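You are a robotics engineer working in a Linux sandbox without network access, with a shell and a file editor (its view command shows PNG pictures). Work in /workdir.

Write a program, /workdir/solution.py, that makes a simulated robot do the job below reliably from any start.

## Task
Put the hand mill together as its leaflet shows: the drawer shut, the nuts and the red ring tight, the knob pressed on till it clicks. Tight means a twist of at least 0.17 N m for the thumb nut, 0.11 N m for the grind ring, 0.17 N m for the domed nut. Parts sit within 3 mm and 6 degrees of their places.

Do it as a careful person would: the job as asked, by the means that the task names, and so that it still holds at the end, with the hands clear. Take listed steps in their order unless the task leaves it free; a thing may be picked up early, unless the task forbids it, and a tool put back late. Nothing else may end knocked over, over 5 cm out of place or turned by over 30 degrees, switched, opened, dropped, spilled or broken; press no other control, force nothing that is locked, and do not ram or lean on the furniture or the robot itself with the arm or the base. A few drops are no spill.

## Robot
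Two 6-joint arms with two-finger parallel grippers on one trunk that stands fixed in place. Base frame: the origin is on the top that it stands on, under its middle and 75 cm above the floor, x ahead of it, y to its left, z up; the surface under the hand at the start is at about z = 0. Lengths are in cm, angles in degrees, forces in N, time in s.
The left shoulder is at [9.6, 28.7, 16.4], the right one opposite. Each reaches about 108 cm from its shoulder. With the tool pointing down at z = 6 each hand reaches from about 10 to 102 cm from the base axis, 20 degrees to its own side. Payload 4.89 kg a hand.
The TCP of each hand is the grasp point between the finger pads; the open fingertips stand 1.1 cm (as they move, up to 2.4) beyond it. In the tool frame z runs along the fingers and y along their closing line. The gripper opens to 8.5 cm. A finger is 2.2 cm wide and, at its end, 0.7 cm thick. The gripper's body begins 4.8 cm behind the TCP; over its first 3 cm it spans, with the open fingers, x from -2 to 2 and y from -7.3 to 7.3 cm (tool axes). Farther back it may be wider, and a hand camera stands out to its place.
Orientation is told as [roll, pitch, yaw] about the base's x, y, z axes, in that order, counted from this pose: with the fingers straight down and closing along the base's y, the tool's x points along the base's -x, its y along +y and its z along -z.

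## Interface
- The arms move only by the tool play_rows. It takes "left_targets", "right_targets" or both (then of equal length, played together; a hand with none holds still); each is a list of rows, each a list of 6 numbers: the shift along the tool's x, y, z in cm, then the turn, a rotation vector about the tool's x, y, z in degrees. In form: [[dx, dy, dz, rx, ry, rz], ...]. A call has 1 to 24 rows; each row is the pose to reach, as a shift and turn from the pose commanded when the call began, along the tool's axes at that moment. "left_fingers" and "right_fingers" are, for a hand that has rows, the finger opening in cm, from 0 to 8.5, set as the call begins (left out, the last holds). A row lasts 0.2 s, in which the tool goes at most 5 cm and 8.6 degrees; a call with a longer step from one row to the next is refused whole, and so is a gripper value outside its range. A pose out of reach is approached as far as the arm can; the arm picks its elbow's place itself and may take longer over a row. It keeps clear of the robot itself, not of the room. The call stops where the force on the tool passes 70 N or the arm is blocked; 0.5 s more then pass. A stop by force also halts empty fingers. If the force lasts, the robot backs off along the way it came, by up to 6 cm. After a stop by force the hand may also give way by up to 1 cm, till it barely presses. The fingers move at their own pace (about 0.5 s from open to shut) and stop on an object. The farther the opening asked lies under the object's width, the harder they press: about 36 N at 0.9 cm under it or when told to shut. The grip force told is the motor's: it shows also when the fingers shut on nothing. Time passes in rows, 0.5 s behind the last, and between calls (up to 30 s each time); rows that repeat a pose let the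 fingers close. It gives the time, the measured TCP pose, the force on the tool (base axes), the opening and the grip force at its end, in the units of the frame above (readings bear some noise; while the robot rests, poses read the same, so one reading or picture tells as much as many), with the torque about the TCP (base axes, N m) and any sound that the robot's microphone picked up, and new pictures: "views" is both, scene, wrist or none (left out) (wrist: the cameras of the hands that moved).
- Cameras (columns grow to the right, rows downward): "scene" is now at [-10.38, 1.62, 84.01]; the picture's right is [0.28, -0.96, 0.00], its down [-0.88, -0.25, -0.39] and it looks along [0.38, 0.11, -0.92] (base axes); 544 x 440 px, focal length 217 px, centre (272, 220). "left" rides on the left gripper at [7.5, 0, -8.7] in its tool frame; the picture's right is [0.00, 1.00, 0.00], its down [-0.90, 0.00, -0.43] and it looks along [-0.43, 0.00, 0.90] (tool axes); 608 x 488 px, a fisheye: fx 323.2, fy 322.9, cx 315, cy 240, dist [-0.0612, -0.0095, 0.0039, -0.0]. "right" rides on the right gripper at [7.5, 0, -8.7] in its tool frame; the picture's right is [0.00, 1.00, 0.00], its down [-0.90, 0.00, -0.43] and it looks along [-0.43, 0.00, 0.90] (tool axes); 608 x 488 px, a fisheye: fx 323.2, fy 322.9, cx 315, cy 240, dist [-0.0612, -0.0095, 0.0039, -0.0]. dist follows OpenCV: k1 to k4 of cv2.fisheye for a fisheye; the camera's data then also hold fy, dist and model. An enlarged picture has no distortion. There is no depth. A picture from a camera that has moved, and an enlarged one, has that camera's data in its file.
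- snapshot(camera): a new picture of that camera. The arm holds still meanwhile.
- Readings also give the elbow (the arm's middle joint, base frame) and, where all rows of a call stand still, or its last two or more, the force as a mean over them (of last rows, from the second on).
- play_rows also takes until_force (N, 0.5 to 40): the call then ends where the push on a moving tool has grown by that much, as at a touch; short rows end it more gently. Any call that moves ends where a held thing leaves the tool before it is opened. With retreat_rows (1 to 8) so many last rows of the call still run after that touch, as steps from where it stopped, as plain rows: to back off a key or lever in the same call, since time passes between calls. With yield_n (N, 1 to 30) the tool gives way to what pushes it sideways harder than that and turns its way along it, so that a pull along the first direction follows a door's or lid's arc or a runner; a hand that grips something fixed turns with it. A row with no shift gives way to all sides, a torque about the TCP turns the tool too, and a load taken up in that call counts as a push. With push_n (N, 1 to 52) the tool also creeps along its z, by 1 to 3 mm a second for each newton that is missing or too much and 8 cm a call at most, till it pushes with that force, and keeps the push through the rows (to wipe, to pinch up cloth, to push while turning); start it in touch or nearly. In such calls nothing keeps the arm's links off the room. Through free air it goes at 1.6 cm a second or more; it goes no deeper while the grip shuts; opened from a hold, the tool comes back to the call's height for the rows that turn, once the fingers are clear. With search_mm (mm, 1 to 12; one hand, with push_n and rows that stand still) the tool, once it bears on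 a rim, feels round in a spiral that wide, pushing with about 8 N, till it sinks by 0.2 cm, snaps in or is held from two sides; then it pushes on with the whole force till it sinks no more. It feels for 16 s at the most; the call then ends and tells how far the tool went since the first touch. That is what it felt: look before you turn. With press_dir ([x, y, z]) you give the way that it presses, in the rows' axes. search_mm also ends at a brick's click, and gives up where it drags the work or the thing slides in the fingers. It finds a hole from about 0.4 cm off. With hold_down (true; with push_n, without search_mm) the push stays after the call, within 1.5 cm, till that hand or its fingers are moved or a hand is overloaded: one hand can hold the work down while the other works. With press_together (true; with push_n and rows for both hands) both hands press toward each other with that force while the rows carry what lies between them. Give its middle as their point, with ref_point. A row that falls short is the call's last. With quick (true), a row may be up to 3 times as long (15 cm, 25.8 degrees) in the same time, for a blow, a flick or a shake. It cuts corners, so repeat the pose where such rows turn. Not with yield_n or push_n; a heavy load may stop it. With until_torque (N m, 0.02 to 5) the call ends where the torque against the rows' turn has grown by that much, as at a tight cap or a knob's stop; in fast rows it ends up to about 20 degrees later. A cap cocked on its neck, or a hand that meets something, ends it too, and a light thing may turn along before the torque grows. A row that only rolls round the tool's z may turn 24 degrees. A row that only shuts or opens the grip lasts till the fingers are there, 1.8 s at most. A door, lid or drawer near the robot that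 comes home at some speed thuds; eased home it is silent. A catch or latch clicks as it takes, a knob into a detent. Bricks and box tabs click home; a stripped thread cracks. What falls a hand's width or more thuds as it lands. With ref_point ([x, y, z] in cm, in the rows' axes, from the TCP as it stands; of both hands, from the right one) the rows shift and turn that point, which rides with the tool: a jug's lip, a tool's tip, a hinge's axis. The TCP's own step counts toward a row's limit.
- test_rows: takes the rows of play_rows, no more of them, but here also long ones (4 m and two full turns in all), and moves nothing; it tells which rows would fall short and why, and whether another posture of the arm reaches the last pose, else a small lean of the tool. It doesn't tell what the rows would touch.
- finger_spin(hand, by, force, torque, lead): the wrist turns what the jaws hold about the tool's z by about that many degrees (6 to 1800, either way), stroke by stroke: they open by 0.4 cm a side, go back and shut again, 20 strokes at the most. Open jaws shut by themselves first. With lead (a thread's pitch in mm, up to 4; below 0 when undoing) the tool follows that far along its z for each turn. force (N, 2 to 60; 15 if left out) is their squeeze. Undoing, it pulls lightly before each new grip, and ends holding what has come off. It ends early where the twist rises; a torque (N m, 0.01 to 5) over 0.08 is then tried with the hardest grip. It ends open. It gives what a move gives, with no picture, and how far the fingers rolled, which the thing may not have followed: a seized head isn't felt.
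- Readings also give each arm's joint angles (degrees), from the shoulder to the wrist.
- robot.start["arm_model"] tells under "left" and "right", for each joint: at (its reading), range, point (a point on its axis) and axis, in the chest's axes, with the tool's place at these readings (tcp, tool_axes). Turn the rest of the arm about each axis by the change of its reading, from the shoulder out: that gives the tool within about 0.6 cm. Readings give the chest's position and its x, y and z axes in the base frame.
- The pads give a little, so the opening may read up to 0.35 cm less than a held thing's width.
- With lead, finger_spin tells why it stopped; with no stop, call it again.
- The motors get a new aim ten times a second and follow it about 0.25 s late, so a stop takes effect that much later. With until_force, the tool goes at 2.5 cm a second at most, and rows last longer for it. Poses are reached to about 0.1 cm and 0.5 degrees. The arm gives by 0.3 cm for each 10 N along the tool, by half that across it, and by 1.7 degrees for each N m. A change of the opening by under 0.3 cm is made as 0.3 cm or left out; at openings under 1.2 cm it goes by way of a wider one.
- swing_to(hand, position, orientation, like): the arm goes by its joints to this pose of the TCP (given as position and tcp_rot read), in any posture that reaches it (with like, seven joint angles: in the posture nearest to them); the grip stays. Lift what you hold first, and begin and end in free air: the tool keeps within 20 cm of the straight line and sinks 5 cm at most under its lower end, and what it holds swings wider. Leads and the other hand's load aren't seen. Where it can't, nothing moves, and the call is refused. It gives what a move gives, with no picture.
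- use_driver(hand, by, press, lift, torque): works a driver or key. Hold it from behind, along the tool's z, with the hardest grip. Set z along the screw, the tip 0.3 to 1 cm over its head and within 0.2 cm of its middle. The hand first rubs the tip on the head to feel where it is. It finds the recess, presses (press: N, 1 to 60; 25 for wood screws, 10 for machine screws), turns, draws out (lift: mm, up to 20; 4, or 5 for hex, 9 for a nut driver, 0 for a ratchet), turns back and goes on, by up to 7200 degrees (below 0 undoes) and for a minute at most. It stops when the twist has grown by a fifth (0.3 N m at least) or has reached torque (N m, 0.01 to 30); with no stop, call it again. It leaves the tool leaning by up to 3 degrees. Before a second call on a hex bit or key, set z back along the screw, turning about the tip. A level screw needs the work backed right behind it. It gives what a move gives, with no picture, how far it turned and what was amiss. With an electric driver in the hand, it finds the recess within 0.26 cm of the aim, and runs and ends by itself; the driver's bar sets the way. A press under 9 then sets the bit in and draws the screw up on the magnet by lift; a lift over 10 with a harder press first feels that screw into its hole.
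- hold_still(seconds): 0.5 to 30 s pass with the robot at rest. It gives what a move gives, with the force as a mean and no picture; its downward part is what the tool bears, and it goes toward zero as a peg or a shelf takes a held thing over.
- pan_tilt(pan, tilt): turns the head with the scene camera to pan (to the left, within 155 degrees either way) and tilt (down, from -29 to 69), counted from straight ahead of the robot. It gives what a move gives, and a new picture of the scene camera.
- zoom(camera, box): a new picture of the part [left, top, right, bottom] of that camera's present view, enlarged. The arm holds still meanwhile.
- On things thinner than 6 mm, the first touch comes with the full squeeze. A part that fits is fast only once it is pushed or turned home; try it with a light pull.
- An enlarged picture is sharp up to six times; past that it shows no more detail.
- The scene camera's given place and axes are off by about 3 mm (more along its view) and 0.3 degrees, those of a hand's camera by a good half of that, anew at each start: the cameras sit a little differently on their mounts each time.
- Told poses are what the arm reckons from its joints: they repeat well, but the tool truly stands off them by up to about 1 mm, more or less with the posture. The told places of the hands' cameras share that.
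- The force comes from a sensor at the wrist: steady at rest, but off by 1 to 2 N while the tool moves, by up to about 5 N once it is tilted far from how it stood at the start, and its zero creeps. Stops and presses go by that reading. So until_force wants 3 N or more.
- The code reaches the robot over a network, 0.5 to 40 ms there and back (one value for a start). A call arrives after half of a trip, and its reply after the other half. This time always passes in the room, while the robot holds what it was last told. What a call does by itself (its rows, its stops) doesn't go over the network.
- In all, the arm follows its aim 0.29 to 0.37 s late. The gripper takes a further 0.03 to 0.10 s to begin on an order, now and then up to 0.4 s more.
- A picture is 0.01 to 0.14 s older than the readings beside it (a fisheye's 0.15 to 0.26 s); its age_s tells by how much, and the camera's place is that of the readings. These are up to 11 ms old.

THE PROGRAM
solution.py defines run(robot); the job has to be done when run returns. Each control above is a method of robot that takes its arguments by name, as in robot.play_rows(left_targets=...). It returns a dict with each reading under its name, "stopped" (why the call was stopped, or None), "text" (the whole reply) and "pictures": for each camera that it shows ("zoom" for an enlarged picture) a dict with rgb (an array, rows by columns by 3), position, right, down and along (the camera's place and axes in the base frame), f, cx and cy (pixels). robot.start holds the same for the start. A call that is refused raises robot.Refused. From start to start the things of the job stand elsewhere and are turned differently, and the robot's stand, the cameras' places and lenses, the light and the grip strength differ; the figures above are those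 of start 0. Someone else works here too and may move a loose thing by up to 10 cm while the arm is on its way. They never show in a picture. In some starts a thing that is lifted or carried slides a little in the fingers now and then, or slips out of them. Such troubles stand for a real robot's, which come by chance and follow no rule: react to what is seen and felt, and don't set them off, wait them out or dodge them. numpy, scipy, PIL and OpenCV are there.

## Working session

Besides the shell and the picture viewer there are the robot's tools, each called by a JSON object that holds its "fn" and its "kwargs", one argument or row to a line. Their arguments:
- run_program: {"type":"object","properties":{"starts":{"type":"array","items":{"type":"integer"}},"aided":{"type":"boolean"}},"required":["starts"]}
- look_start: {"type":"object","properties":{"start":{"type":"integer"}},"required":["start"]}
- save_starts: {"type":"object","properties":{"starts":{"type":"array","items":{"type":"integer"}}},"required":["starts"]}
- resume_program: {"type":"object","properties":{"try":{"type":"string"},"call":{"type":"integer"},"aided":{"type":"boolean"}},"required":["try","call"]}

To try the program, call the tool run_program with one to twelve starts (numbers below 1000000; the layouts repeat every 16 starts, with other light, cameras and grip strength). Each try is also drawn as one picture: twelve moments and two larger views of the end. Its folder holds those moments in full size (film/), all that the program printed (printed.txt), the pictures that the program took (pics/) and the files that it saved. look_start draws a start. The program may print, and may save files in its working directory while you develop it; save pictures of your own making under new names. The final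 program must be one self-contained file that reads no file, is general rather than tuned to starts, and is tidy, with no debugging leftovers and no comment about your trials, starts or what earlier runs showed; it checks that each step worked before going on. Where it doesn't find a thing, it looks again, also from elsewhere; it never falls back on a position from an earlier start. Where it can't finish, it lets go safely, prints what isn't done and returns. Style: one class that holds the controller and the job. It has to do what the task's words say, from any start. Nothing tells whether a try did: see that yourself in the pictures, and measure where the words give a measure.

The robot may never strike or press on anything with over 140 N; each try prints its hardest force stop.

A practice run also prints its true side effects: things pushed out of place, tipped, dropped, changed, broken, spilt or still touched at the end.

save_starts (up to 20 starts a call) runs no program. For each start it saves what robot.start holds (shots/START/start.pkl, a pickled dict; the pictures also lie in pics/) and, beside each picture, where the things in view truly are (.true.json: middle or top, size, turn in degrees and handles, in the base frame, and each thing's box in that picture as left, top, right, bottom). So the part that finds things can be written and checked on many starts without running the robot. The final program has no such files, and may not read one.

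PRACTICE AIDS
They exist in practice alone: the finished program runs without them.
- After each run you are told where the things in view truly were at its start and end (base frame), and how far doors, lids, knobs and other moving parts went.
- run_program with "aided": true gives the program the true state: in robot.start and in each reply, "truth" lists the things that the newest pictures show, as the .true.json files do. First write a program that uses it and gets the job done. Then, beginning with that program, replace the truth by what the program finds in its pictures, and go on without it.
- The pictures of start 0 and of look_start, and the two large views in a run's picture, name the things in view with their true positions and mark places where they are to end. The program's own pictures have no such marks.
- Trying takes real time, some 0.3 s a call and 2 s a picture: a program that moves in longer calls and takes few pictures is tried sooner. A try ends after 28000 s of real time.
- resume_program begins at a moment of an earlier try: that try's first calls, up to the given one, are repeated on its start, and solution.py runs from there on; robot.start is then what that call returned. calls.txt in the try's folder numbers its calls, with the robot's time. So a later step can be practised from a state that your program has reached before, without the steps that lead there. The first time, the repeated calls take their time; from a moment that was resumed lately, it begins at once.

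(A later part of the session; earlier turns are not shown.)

```bash
cd /workdir && ls -la . src dev runs && cat src/00_head.py
```

```text
.:
total 44
drwxr-xr-x  8 agent agent 4096 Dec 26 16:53 .
drwxr-xr-x 22 root  root  4096 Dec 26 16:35 ..
drwxr-xr-x  3 agent agent 4096 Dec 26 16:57 dev
drwxr-xr-x  2 agent agent 4096 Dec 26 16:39 pics
drwxr-xr-x 22 agent agent 4096 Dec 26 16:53 runs
drwxr-xr-x 18 agent agent 4096 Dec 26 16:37 shots
-rw-r--r--  1 agent agent 2631 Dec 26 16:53 solution.py
drwxr-xr-x  2 agent agent 4096 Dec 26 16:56 src
drwxr-xr-x  3 agent agent 4096 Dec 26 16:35 start0

dev:
total 52
drwxr-xr-x 3 agent agent 4096 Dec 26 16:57 .
drwxr-xr-x 8 agent agent 4096 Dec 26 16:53 ..
drwxr-xr-x 2 agent agent 4096 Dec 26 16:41 __pycache__
-rw-r--r-- 1 agent agent 4127 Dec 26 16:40 lib.py
-rw-r--r-- 1 agent agent  457 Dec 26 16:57 mount0.pkl
-rw-r--r-- 1 agent agent 1653 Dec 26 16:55 sheet.py
-rw-r--r-- 1 agent agent 2878 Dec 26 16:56 t0.py
-rw-r--r-- 1 agent agent 2039 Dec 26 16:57 t1.py
-rw-r--r-- 1 agent agent 4348 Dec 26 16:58 t2.py
-rw-r--r-- 1 agent agent 5574 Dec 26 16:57 vis0.py

runs:
total 88
drwxr-xr-x 22 agent agent 4096 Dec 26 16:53 .
drwxr-xr-x  8 agent agent 4096 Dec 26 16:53 ..
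drwxr-xr-x  4 agent agent 4096 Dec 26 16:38 002_start0
drwxr-xr-x  4 agent agent 4096 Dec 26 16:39 003_start0
drwxr-xr-x  4 agent agent 4096 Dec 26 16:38 003_start1
drwxr-xr-x  4 agent agent 4096 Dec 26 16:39 003_start2
drwxr-xr-x  4 agent agent 4096 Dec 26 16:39 003_start3
drwxr-xr-x  4 agent agent 4096 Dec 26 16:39 003_start4
drwxr-xr-x  4 agent agent 4096 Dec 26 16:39 003_start5
drwxr-xr-x  4 agent agent 4096 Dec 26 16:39 003_start6
drwxr-xr-x  4 agent agent 4096 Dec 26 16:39 003_start7
drwxr-xr-x  4 agent agent 4096 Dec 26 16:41 004_start10
drwxr-xr-x  4 agent agent 4096 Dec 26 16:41 004_start11
drwxr-xr-x  4 agent agent 4096 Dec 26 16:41 004_start12
drwxr-xr-x  4 agent agent 4096 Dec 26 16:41 004_start13
drwxr-xr-x  4 agent agent 4096 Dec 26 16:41 004_start14
drwxr-xr-x  4 agent agent 4096 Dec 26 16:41 004_start15
drwxr-xr-x  4 agent agent 4096 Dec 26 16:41 004_start8
drwxr-xr-x  4 agent agent 4096 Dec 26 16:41 004_start9
drwxr-xr-x  4 agent agent 4096 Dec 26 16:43 005_start0
drwxr-xr-x  4 agent agent 4096 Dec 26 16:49 006_start0
drwxr-xr-x  4 agent agent 4096 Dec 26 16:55 007_start0

src:
total 24
drwxr-xr-x 2 agent agent 4096 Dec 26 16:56 .
drwxr-xr-x 8 agent agent 4096 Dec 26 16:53 ..
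-rw-r--r-- 1 agent agent 8662 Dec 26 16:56 00_head.py
-rw-r--r-- 1 agent agent 3288 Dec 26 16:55 05_things.py
"""Assembles the hand mill: drawer, spindle, burrs, hopper, bridge, nuts, ring, spring, collar, crank, knob.

Every thing is modelled as a few convex solids. The same solids are matched to the edges in the
pictures, tell what hides what, and keep the arms clear. Lengths are in cm, angles in degrees.
"""
import itertools
from types import SimpleNamespace as Record

import cv2
import numpy as np
from scipy.spatial import ConvexHull
from scipy.spatial.transform import Rotation

X, Y, Z = np.eye(3)
HANDS = ("left", "right")


# ------------------------------------------------------------------ poses and cameras
def unit(v):
    v = np.asarray(v, float)
    return v / (np.linalg.norm(v, axis=-1, keepdims=True) + 1e-12)


def frame(place=(0, 0, 0), turn=(0, 0, 0)):
    """A 4 x 4 pose from a place and a rotation vector or matrix."""
    pose = np.eye(4)
    pose[:3, 3] = place
    pose[:3, :3] = turn if np.ndim(turn) == 2 else Rotation.from_rotvec(turn, degrees=True).as_matrix()
    return pose


def inverse(pose):
    return frame(-pose[:3, 3] @ pose[:3, :3], pose[:3, :3].T)


def carry(pose, points):
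    return np.asarray(points, float) @ pose[:3, :3].T + pose[:3, 3]


def shifted(pose, by):
    return frame(by) @ pose


def turned(pose, turn, about):
    return frame(about, turn) @ frame(-np.asarray(about, float)) @ pose


def turn_of(pose):
    return Rotation.from_matrix(pose[:3, :3]).as_rotvec(degrees=True)


def yaw_of(pose):
    return np.degrees(np.arctan2(pose[1, 0], pose[0, 0]))


def angle(a, b):
    return np.degrees(np.arccos(np.clip(unit(a) @ unit(b), -1, 1)))


def wrap(degrees, period=360):
    return (degrees + period / 2) % period - period / 2


def heading(degrees):
    a = np.radians(degrees)
    return np.stack([np.cos(a), np.sin(a), np.zeros_like(a)], -1)


def hand_pose(place, yaw, lean=0.0):
    """The tool pointing down, its camera behind it as seen along yaw, leant about the closing line."""
    return frame(place, yaw * Z) @ frame(turn=(180 + lean) * Y)


def project(view, points):
    q = (points - view.pose[:3, 3]) @ view.pose[:3, :3]
    if view.dist is None:
        gain = 1 / np.maximum(q[..., 2], 1e-3)
    else:
        r = np.hypot(q[..., 0], q[..., 1]) + 1e-9
        t = np.arctan2(r, q[..., 2])
        gain = t * np.polyval([*view.dist[::-1], 1], np.minimum(t, 1.3) ** 2) / r
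    return view.centre + view.f * q[..., :2] * gain[..., None]


def sight(view, pixels):
    """Unit rays through these pixels."""
    xy = (np.asarray(pixels, float) - view.centre) / view.f
    r = np.linalg.norm(xy, axis=-1, keepdims=True) + 1e-9
    t = np.arctan(r)
    for _ in range(0 if view.dist is None else 8):
        t = r / np.polyval([*view.dist[::-1], 1], np.minimum(t, 1.3) ** 2)
    return np.concatenate([xy / r * np.sin(t), np.cos(t)], -1) @ view.pose[:3, :3].T


def at_height(view, pixels, z):
    rays, eye = sight(view, pixels), view.pose[:3, 3]
    return eye + rays * ((z - eye[2]) / np.minimum(rays[..., 2:], -1e-3))


def sample(image, pixels):
    pixels = np.asarray(pixels - 0.5, np.float32)
    return cv2.remap(image, pixels[..., 0], pixels[..., 1], cv2.INTER_LINEAR, borderMode=cv2.BORDER_REPLICATE)


def ramp(value, low, high):
    return np.clip((value - low) / (high - low), 0, 1)


# ------------------------------------------------------------------ solids
def solid(paint, corners, edges, skin, pose=np.eye(4)):
    """Edge rows: point, step along the edge, normals of both faces, sharp. Skin rows: point, normal, area."""
    def posed(rows):
        rows = np.array(rows, float)
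        vectors = rows[:, :-1].reshape(len(rows), -1, 3) @ pose[:3, :3].T
        vectors[:, 0] += pose[:3, 3]
        return np.column_stack([vectors.reshape(len(rows), -1), rows[:, -1]])
    corners = carry(pose, corners)
    planes = np.unique(ConvexHull(corners).equations.round(6), axis=0)
    return Record(paint=paint, corners=corners, planes=planes, edges=posed(edges), skin=posed(skin))


def spread(low, high, step):
    count = max(1, int(abs(high - low) / step + 0.7))
    return low + (np.arange(count) + 0.5) / count * (high - low), (high - low) / count


def lathe(paint, profile, bores=(0, 0), at=(0, 0, 0), turn=(0, 0, 0)):
    """A convex turned solid. profile: (z, radius) upward; bores: the hole's radius below and above."""
    count = 48
    out, mid = heading(np.arange(count) * 360 / count), heading((np.arange(count) + 0.5) * 360 / count)
    along = np.cross(Z, out) * 2 * np.pi / count
    slopes = [-Z[[0, 2]]] + [unit([b[0] - a[0], a[1] - b[1]]) for a, b in itertools.pairwise(profile)] + [Z[[0, 2]]]
    edges, skin = [], []

    def rows(*columns):
        return list(np.column_stack([np.broadcast_to(c, (count, np.shape(c)[-1])) for c in columns]))
    for (z, r), (a, b) in zip(profile, itertools.pairwise(slopes)):
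        edges += rows(out * r + z * Z, along * r, out * a[0] + a[1] * Z, out * b[0] + b[1] * Z, [a @ b < 0.85])
    for ((z0, r0), (z1, r1)), n in zip(itertools.pairwise(profile), slopes[1:]):
        parts, step = spread(0, 1, 0.2 / np.hypot(z1 - z0, r1 - r0))
        for s in parts:
            r, z = r0 + s * (r1 - r0), z0 + s * (z1 - z0)
            rise = (out * (r1 - r0) + (z1 - z0) * Z) * step
            edges += rows(out * r + z * Z, rise, mid * n[0] + n[1] * Z, np.roll(mid, 1, 0) * n[0] + n[1] * Z, [0])
            skin += rows(out * r + z * Z, out * n[0] + n[1] * Z, [np.linalg.norm(rise[0]) * r * np.pi / 6])[::4]
    for (z, r), bore, n in zip((profile[0], profile[-1]), bores, (-Z, Z)):
        if bore:
            edges += rows(out * bore + z * Z, along * bore, n, n, [1])
        radii, step = spread(bore, r, 0.35)
        for radius in radii:
            skin += rows(out * radius + z * Z, n, [step * radius * np.pi / 6])[::4]
    corners = np.vstack([out[::3] * r + z * Z for z, r in profile])
    return solid(paint, corners, edges, skin, frame(at, turn))


def block(paint, xs, ys, zs, holes=()):
    """A box; holes: (x, y, radius) of bores along z."""
    spans, axes = np.array([xs, ys, zs], float), np.eye(3)
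    step = max(0.2, np.ptp(spans, axis=1).max() / 30)
    edges, skin = [], []
    for i, j, k in ((0, 1, 2), (1, 2, 0), (2, 0, 1)):
        places, length = spread(*spans[i], step)
        for a, b in itertools.product((0, 1), repeat=2):
            start = spans[j, a] * axes[j] + spans[k, b] * axes[k]
            edges += [[*(start + s * axes[i]), *(length * axes[i]), *((2 * a - 1) * axes[j]),
                       *((2 * b - 1) * axes[k]), 1] for s in places]
        (us, du), (vs, dv) = spread(*spans[j], 2.5 * step), spread(*spans[k], 2.5 * step)
        for a, u, v in itertools.product((0, 1), us, vs):
            point = spans[i, a] * axes[i] + u * axes[j] + v * axes[k]
            if all(np.hypot(point[0] - x, point[1] - y) > r for x, y, r in holes):
                skin.append([*point, *((2 * a - 1) * axes[i]), du * dv])
    for (x, y, r), z, out in itertools.product(holes, (0, 1), heading(np.arange(0, 360, 10))):
        edges.append([*(r * out + [x, y, zs[z]]), *(np.cross(Z, out) * r * np.pi / 18), *np.tile((2 * z - 1) * Z, 2), 1])
    return solid(paint, list(itertools.product(*spans)), edges, skin)


def shape(*solids):
    corners = np.vstack([s.corners for s in solids])
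    middle = (corners.min(0) + corners.max(0)) / 2
    return Record(solids=solids, corners=corners, middle=middle, size=np.linalg.norm(corners - middle, axis=1).max(),
                  planes=np.vstack([s.planes for s in solids]), edges=np.vstack([s.edges for s in solids]),
                  firsts=np.cumsum([0] + [len(s.planes) for s in solids[:-1]]),
                  skin=np.vstack([s.skin for s in solids]),
                  paints=np.concatenate([[s.paint] * len(s.skin) for s in solids]))


def distance(form, pose, points):
    """How far the points are outside the shape, at least; below 0 inside it."""
    local = (points - pose[:3, 3]) @ pose[:3, :3]
    return np.maximum.reduceat(local @ form.planes[:, :3].T + form.planes[:, 3], form.firsts, axis=-1).min(-1)


def hidden(form, pose, points, eye, margin=-0.015):
    """Which of the points the shape, grown by the margin, hides from the eye."""
    normals, offsets = form.planes[:, :3] @ pose[:3, :3].T, form.planes[:, 3] - margin
    near = (points - pose[:3, 3]) @ normals.T + offsets
    far = (eye - pose[:3, 3]) @ normals.T + offsets
    crossing = near / (near - far + 1e-12)
    enter = np.where(near > 0, np.where(far < 0, crossing, 2), 0)
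    leave = np.where((near <= 0) & (far > 0), crossing, 1)
    return (np.maximum.reduceat(enter, form.firsts, axis=1) < np.minimum.reduceat(leave, form.firsts, axis=1)).any(1)
```

```bash
cd /workdir && cat src/05_things.py dev/vis0.py dev/lib.py dev/t0.py dev/sheet.py
```

```text
# ------------------------------------------------------------------ the things
# Each part's origin is the middle of its underside. The case opens toward its -y, its posts stand on its x axis.
POST, FLOOR, DECK, POST_TOP, CRANK_ARM = 5.3, 0.8, 7.2, 11.9, 7.5
CASE_BODY = (
    block("walnut", (-6.4, 6.4), (-6.4, 6.4), (0, FLOOR)),
    block("walnut", (-5.4, -4.6), (-5.2, 5.2), (FLOOR, 6.4)),
    block("walnut", (4.6, 5.4), (-5.2, 5.2), (FLOOR, 6.4)),
    block("walnut", (-4.6, 4.6), (4.6, 5.2), (FLOOR, 6.4)),
    block("walnut", (-4.6, 4.6), (-5.2, -4.6), (4.8, 6.4)),
    block("walnut", (-6.4, 6.4), (-6.4, 6.4), (6.4, DECK), [(0, 0, 2.3)]))
CASE_POSTS = tuple(part for x in (-POST, POST) for part in (
    lathe("brass", [(DECK, 0.6), (POST_TOP, 0.6)], at=(x, 0, 0)),
    lathe("steel", [(POST_TOP, 0.29), (13.55, 0.29), (13.7, 0.2)], at=(x, 0, 0))))
SHAPES = {
    "case": shape(*CASE_BODY, *CASE_POSTS),
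    "drawer": shape(
        block("beech", (-4.1, 4.1), (-4.2, 4.4), (0, 0.4)),
        block("beech", (-4.5, -4.1), (-4.2, 4.8), (0, 3.8)),
        block("beech", (4.1, 4.5), (-4.2, 4.8), (0, 3.8)),
        block("beech", (-4.1, 4.1), (4.4, 4.8), (0, 3.8)),
        block("beech", (-4.5, 4.5), (-4.8, -4.2), (0, 3.8)),
        lathe("brass", [(4.8, 0.35), (5.9, 0.35)], at=(0, 0, 1.9), turn=90 * X),
        lathe("brass", [(5.9, 0.7), (6.8, 0.7)], at=(0, 0, 1.9), turn=90 * X)),
    "spindle": shape(
        lathe("steel", [(0, 0.42), (0.1, 0.5), (1.0, 0.5)]),
        lathe("steel", [(1.0, 0.8), (1.2, 0.8)]),
        lathe("steel", [(1.2, 0.5), (10.9, 0.5)]),
        block("steel", (-0.35, 0.35), (-0.35, 0.35), (10.9, 11.6)),
        lathe("steel", [(11.6, 0.29), (12.65, 0.29), (12.8, 0.2)])),
    "cone": shape(lathe("ivory", [(0, 1.38), (0.9, 1.18), (1.8, 0.78)], (0.62, 0.53))),
    "burr": shape(lathe("slate", [(0, 2.1), (1.8, 2.1)], (1.55, 1.7))),
    "hopper": shape(
        lathe("copper", [(0, 2.4), (1.2, 2.4)], (2.15, 0)),
        lathe("copper", [(1.2, 2.4), (3.2, 3.9), (4.2, 3.9)], (0, 3.7))),
    "bridge": shape(
        block("black", (-6.3, 6.3), (-1.2, 1.2), (0, 0.6), [(-POST, 0, 0.35), (POST, 0, 0.35), (0, 0, 0.55)]),
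        lathe("steel", [(0.6, 0.82), (1.8, 0.82)], (0, 0.55))),
    "nut": shape(
        lathe("brass", [(0, 0.7), (0.5, 0.7)], (0.38, 0)),
        lathe("brass", [(0.5, 1.08), (1.4, 1.08)], (0, 0.31))),
    "ring": shape(lathe("red", [(0, 1.68), (1.4, 1.68)], (1.0, 0.55))),
    "spring": shape(lathe("steel", [(0, 0.74), (1.2, 0.74)], (0.6, 0.6))),
    "collar": shape(lathe("white", [(0, 1.1), (0.9, 1.1)], (0.6, 0.6))),
    "crank": shape(
        lathe("black", [(0, 1.0), (0.8, 1.0)]),
        block("black", (0.8, 7.0), (-0.6, 0.6), (0, 0.8)),
        lathe("black", [(0, 0.8), (0.8, 0.8)], at=(CRANK_ARM, 0, 0)),
        lathe("steel", [(0.8, 0.3), (2.1, 0.3), (2.2, 0.22)], at=(CRANK_ARM, 0, 0)),
        block("black", (-0.375, 0.375), (-0.375, 0.375), (0, 0.8))),
    "dome": shape(
        lathe("steel", [(0, 0.7), (0.5, 0.7)], (0.38, 0)),
        lathe("steel", [(0.5, 1.18), (1.4, 1.18), (1.6, 0.75), (1.7, 0.25)])),
    "knob": shape(lathe("walnut", [(0, 0.95), (1.5, 1.32), (2.4, 1.38), (2.8, 0.9), (3.0, 0.3)], (0.36, 0))),
    "board": shape(block("beech", (-10.75, 10.75), (-8.5, 8.5), (0, 1.4))),
}


    # ---------------------------------------------------------------- fitting shapes to edges
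    @staticmethod
    def layer(view, level):
        """The picture halved level times and smoothed, with the table's grey as its unit."""
        if level not in view.layers:
            image = view.rgb.astype(np.float32)
            for _ in range(level):
                image = cv2.resize(image, None, fx=0.5, fy=0.5, interpolation=cv2.INTER_AREA)
            view.layers[level] = cv2.GaussianBlur(image, (0, 0), 0.8) / view.grey.astype(np.float32)
        return view.layers[level]

    @staticmethod
    def in_sight(view, points, things):
        """Which points lie in the picture with none of these posed shapes in front."""
        eye, pixels = view.pose[:3, 3], project(view, points)
        seen = ((pixels > 2) & (pixels < np.array(view.rgb.shape[1::-1]) - 2)).all(-1)
        seen &= unit(points - eye) @ view.pose[:3, 2] > 0.5
        for form, pose, margin in things:
            if seen.any():
                seen[seen] = ~hidden(form, pose, points[seen], eye, margin)
        return seen

    def outline(self, form, pose, view, screens=()):
        """Points of the shape's edges that the view shows, and the step along the edge at each."""
        rows = form.edges
        toward = carry(inverse(pose), view.pose[:3, 3]) - rows[:, :3]
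        one, two = (toward * rows[:, 6:9]).sum(1) > 0, (toward * rows[:, 9:12]).sum(1) > 0
        rows = rows[(one != two) | (one & (rows[:, 12] > 0))]
        points = carry(pose, rows[:, :3])
        seen = self.in_sight(view, points, [*[(form, pose, -0.015)] * (len(form.solids) > 1), *screens])
        return points[seen], rows[seen, 3:6] @ pose[:3, :3].T

    def edge_equations(self, form, pose, view, reach, screens):
        """For each edge point: how a shift and a turn of the shape move it across the edge in the picture,
        how far off the picture's edge lies (both in cm), how clear that edge is, and the length it stands for."""
        points, steps = self.outline(form, pose, view, screens)
        if len(points) < 4:
            return np.zeros((0, 6)), np.zeros(0), np.zeros(0), np.zeros(0)
        pixels = project(view, points)
        moves = np.stack([project(view, points + 0.01 * axis) - pixels for axis in (X, Y, Z)], -1) / 0.01
        along = np.einsum("nij,nj->ni", moves, steps)
        across = unit(along[:, ::-1] * [1, -1])
        slopes = np.einsum("ni,nij->nj", across, moves)
        scale = np.linalg.norm(slopes, axis=1)
        level = int(np.clip(np.log2(reach * np.median(scale) / 4), 0, 3))
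        span = max(reach * np.median(scale) / 2 ** level, 2.0)
        offsets = np.arange(-np.ceil(span) - 2, np.ceil(span) + 2.1, 0.5)
        lines = pixels[:, None] / 2 ** level + offsets[:, None] * across[:, None]
        side = 1.5 * across[:, None, ::-1] * [1, -1]
        values = sum(sample(self.layer(view, level), lines + k * side) for k in (-1, 0, 1)) / 3
        strength = np.linalg.norm(values[:, 3:] - values[:, :-3], axis=-1)
        before, here, after = strength[:, :-2], strength[:, 1:-1], strength[:, 2:]
        places = offsets[1:-4] + 0.75 + 0.25 * (after - before) / np.maximum(2 * here - before - after, 1e-6)
        contrast = here / (values[:, 2:-3].mean(-1) + 0.3)
        clear = (here >= before) * (here > after) * contrast ** 2 / (contrast ** 2 + 0.08 ** 2)
        best = np.arange(len(points)), (clear * np.sqrt(contrast) * np.exp(-np.minimum(places / span, 9) ** 2)).argmax(1)
        slopes /= scale[:, None]
        return (np.hstack([slopes, np.radians(np.cross(points - pose[:3, 3], slopes))]),
                np.clip(places[best], -99, 99) * 2 ** level / scale, clear[best], np.linalg.norm(along, axis=1) / scale)

    def fit(self, form, pose, views, give, reaches, screens=(), axes=np.eye(3), mount_give=(0,) * 6):
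        """Draws the pose to the edges in the views. give: how freely it may shift along and turn about the axes;
        mount_give: the same for the camera on its mount. Returns the pose and the share of its edges seen there."""
        basis, mount = np.kron(np.eye(2), axes) * give, np.diag(mount_give)
        total, share = np.zeros(12), 0.0
        for reach in reaches:
            parts = []
            for view in views:
                slopes, *rest = self.edge_equations(form, pose, view, reach, [*screens, *view.screens])
                lever = np.radians(np.cross(pose[:3, 3] - view.pose[:3, 3], slopes[:, :3]))
                camera = -np.hstack([slopes[:, :3], slopes[:, 3:] + lever]) @ np.kron(np.eye(2), view.pose[:3, :3])
                parts.append([np.hstack([slopes @ basis, camera @ mount]), *rest])
            slopes, gaps, clear, lengths = (np.concatenate(p) for p in zip(*parts))
            if len(gaps) < 8:
                return pose, 0.0
            step = np.zeros(12)
            for width in (1.0, 0.5, 0.3):
                near = 1 / (1 + ((gaps - slopes @ step) / (width * reach)) ** 2) ** 2
                weights = clear * near * np.sqrt(lengths) / (0.5 * reach) ** 2
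                step = np.linalg.solve((slopes.T * weights) @ slopes + np.eye(12), slopes.T @ (weights * gaps) - total)
            share = (clear * lengths) @ (np.abs(gaps - slopes @ step) < 0.6 * reach) / lengths.sum()
            total += step
            move, slip = basis @ step[:6], mount @ step[6:]
            pose = shifted(turned(pose, move[3:], pose[:3, 3]), move[:3])
            for view in views:
                view.pose = view.pose @ frame(slip[:3], slip[3:])
        return pose, share

import numpy as np, cv2, json, time
from scipy.spatial.transform import Rotation as Rot
R0 = np.diag([-1.0, 1.0, -1.0])
def rpy(r, p, y): return Rot.from_euler("xyz", [r, p, y], degrees=True).as_matrix() @ R0
def to_rpy(R): return Rot.from_matrix(R @ R0).as_euler("xyz", degrees=True)
def down(yaw, lean=0.0): return rpy(0, lean, yaw)
class Ctl:
    def __init__(s, robot):
        s.robot = robot; s.r = robot.start; s.T = {}
        s.note(s.r)
    def note(s, r):
        if "left_position" in r: s.r = r
        for t in r.get("truth", []):
            s.T[(t["name"], tuple(t["centre"]))] = t
        return r
    def pose(s, h): return np.array(s.r[h + "_position"], float), rpy(*s.r[h + "_tcp_rot"])
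    def rows(s, h, p, R, step=4.0, turn=7.5, n=None):
        p0, Q = s.pose(h)
        d = Q.T @ (np.asarray(p, float) - p0); w = Rot.from_matrix(Q.T @ R).as_rotvec(degrees=True)
        n = n or int(max(1, np.ceil(np.linalg.norm(d) / step), np.ceil(np.linalg.norm(w) / turn)))
        return [list(map(float, np.r_[d, w] * (i + 1) / n)) for i in range(n)]
    def move(s, h, p, R=None, fingers=None, step=4.0, turn=7.5, **kw):
        R = s.pose(h)[1] if R is None else R
        while True:
            rows = s.rows(h, p, R, step, turn)
            a = {h + "_targets": rows[:24]}
            if fingers is not None: a[h + "_fingers"] = fingers
            r = s.note(s.robot.play_rows(**a, **kw))
            if len(rows) <= 24 or r["stopped"]: break
        if r["stopped"]: print("STOP", h, r["stopped"])
        return r
    def brief(s, h, tag=""):
        r = s.r
        extra = [l for l in r["text"].split("\n") if not l.startswith(("left_", "right_", "chest", "head", "time_s"))]
        print(tag, "t", r["time_s"], h, r[h + "_position"], r[h + "_tcp_rot"], "F", r[h + "_ft_force"], "T", r[h + "_ft_torque"], "o", r[h + "_opening"], r[h + "_grasp_force"], extra)
    def zoom_at(s, h, point, half=50):
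        cam = s.cam(h)
        u, v = project(cam, np.array([point], float))[0]
        u = min(max(u, half * 1.25), 608 - half * 1.25); v = min(max(v, half), 488 - half)
        r = s.note(s.robot.zoom(camera=h, box=[int(u - half * 1.245), int(v - half), int(u + half * 1.245), int(v + half)]))
        return r["pictures"]["zoom"]
    def cam(s, h):
        p, R = s.pose(h)
        a = np.radians(25.4)
        return dict(position=p + R @ [7.5, 0, -8.7], right=R @ [0, 1, 0], down=R @ [-np.cos(a), 0, -np.sin(a)], along=R @ [-np.sin(a), 0, np.cos(a)], f=323.2, fy=323, cx=315, cy=240, dist=[-0.0612, -0.0095, 0.0039, 0], model="fisheye")
    def dump(s): json.dump(list(s.T.values()), open("truth.json", "w"))
def project(cam, P):
    Q = (np.asarray(P, float) - cam["position"]) @ np.array([cam["right"], cam["down"], cam["along"]]).T
    if cam.get("model") == "fisheye":
        r = np.hypot(Q[..., 0], Q[..., 1]) + 1e-12; t = np.arctan2(r, Q[..., 2]); k = cam["dist"]
        d = t * (1 + k[0] * t**2 + k[1] * t**4 + k[2] * t**6 + k[3] * t**8) / r
        return np.stack([cam["cx"] + cam["f"] * Q[..., 0] * d, cam["cy"] + cam["fy"] * Q[..., 1] * d], -1)
    return np.stack([cam["cx"] + cam["f"] * Q[..., 0] / Q[..., 2], cam["cy"] + cam["f"] * Q[..., 1] / Q[..., 2]], -1)
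def ray(cam, uv):
    uv = np.asarray(uv, float)
    x = (uv[..., 0] - cam["cx"]) / cam["f"]; y = (uv[..., 1] - cam["cy"]) / cam.get("fy", cam["f"])
    if cam.get("model") == "fisheye":
        d = np.hypot(x, y) + 1e-12; t = d.copy(); k = cam["dist"]
        for _ in range(12): t = d / (1 + k[0] * t**2 + k[1] * t**4 + k[2] * t**6)
        Q = np.stack([x / d * np.sin(t), y / d * np.sin(t), np.cos(t)], -1)
    else: Q = np.stack([x, y, np.ones_like(x)], -1)
    D = Q @ np.array([cam["right"], cam["down"], cam["along"]])
    return D / np.linalg.norm(D, axis=-1, keepdims=True)
def at_z(cam, uv, z):
    D = ray(cam, uv); p = np.array(cam["position"])
    return p + D * ((z - p[2]) / D[..., 2])[..., None]
def load(path):
    c = json.load(open(path.replace(".png", ".json")))
    for k in ("position", "right", "down", "along"): c[k] = np.array(c[k])
    c["rgb"] = cv2.imread(path)[:, :, ::-1].copy()
    return c
import sys,pickle; sys.path.insert(0,'/workdir/dev')
exec(open('/workdir/src/00_head.py').read()); exec(open('/workdir/src/05_things.py').read())
exec("class M:\n"+open('/workdir/dev/vis0.py').read())
from sheet import sheet
m=M()
def V(p):
    R=np.column_stack([p['right'],p['down'],p['along']]); R=Rotation.from_matrix(R).as_matrix()
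    return Record(rgb=p['rgb'],pose=frame(p['position'],R),f=np.array([p['f'],p.get('fy',p['f'])]),centre=np.array([p['cx'],p['cy']]),dist=p.get('dist'),layers={},grey=np.median(p['rgb'].reshape(-1,3),0),screens=[])
def draw(view,items,k=1,gain=1.5):
    im=cv2.resize((255*np.clip(view.rgb/255*gain,0,1)**.8).astype(np.uint8),None,fx=k,fy=k,interpolation=cv2.INTER_CUBIC)
    for form,pose in items:
        P,_=m.outline(form,pose,view)
        for u,v in project(view,P)*k-.5: cv2.circle(im,(int(u*16),int(v*16)),14,(0,255,0),-1,cv2.LINE_AA,4)
    return im
class Dev(M):
    """dimension refinement: items = [(views, pose, give)], build(params) -> shape"""
    def outline(self, form, pose, view, screens=()):
        P,S=M.outline(self,form,pose,view,screens)
        from scipy.spatial import cKDTree
        L=np.hstack([carry(inverse(pose),P),S@pose[:3,:3]])
        self.idx=cKDTree(form.edges[:,:6]).query(L)[1] if len(P) else []
        return P,S
    def dims(self,build,par,items,reaches=(.15,.1,.07,.05,.05),sig=.15):
        names=list(par); x0=np.array([par[k] for k in names],float); x=x0+np.random.default_rng(0).uniform(-.003,.003,len(x0))
        for reach in reaches:
            form=build(**dict(zip(names,x))); D=[]
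            for i in range(len(x)):
                for e in (1e-6,-1e-6):
                    f2=build(**dict(zip(names,x+e*np.eye(len(x))[i])))
                    if len(f2.edges)==len(form.edges): break
                D.append((f2.edges[:,:3]-form.edges[:,:3])/e)
            D=np.array(D); n=len(x)+6*len(items); H=np.eye(n); g=np.zeros(n); g[:len(x)]=-(x-x0)/sig
            for j,it in enumerate(items):
                for v in it[0]:
                    A,r,c,l=self.edge_equations(form,it[1],v,reach,v.screens)
                    if not len(r): continue
                    J=np.zeros((len(r),n)); J[:,:len(x)]=np.einsum('knj,nj->nk',D[:,self.idx],A[:,:3]@it[1][:3,:3])*sig
                    J[:,len(x)+6*j:len(x)+6*j+6]=A*it[2]
                    w=c*np.sqrt(l)/(1+(r/(.5*reach))**2)**2/(.3*reach)**2
                    H+=(J.T*w)@J; g+=J.T@(w*r)
            s=np.linalg.solve(H,g); x+=s[:len(x)]*sig
            for j,it in enumerate(items):
                mv=s[len(x)+6*j:len(x)+6*j+6]*it[2]; it[1]=shifted(turned(it[1],mv[3:],it[1][:3,3]),mv[:3])
        sd=np.sqrt(np.diag(np.linalg.inv(H)))[:len(x)]*sig
        print(' '.join(f'{k}={a:.3f}({b*1000:.0f})' for k,a,b in zip(names,x,sd)))
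        return dict(zip(names,x))
d=Dev()
np.set_printoptions(suppress=True,linewidth=200)
import cv2, numpy as np
def sheet(ims, names, path, cols=4, w=420, gain=1.0, ratio=.8):
    out=[]
    for im,n in zip(ims,names):
        im=np.clip(im.astype(float)*gain,0,255).astype(np.uint8)
        h=int(w*ratio)
        s=min(w/im.shape[1],h/im.shape[0])
        r=cv2.resize(im,None,fx=s,fy=s,interpolation=cv2.INTER_AREA if s<1 else cv2.INTER_CUBIC)[:h,:w]
        t=np.zeros((h,w,3),np.uint8); t[:r.shape[0],:r.shape[1]]=r[:,:,::-1]
        cv2.putText(t,str(n),(4,16),0,0.55,(0,255,255),1,cv2.LINE_AA); out.append(t)
    while len(out)%cols: out.append(np.zeros_like(out[0]))
    cv2.imwrite(path,np.vstack([np.hstack(out[i:i+cols]) for i in range(0,len(out),cols)]))
def rectify(pic, origin, ex, ey, xr, yr, ppc=100, grid=0.5, gain=1.0):
    """picture resampled on the plane origin + x ex + y ey, y up, with a grid"""
    from lib import project
    xs=np.arange(xr[0],xr[1],1/ppc); ys=np.arange(yr[1],yr[0],-1/ppc)
    P=np.asarray(origin)+xs[None,:,None]*np.asarray(ex)+ys[:,None,None]*np.asarray(ey)
    uv=project(pic,P).astype(np.float32)
    im=cv2.remap(pic['rgb'],uv[...,0]-.5,uv[...,1]-.5,cv2.INTER_CUBIC)
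    im=(255*np.clip(im/255.*gain,0,1)**.75).astype(np.uint8)
    o=im.copy()
    if grid:
        for x in np.arange(np.ceil(xr[0]/grid),xr[1]/grid)*grid:
            u=int(round((x-xr[0])*ppc)); cv2.line(o,(u,0),(u,len(ys)),(0,255,0) if abs(x-round(x))<1e-6 else (0,160,255),1)
        for y in np.arange(np.ceil(yr[0]/grid),yr[1]/grid)*grid:
            v=int(round((yr[1]-y)*ppc)); cv2.line(o,(0,v),(len(xs),v),(0,255,0) if abs(y-round(y))<1e-6 else (0,160,255),1)
        im=cv2.addWeighted(im,.65,o,.35,0)
    return im
```

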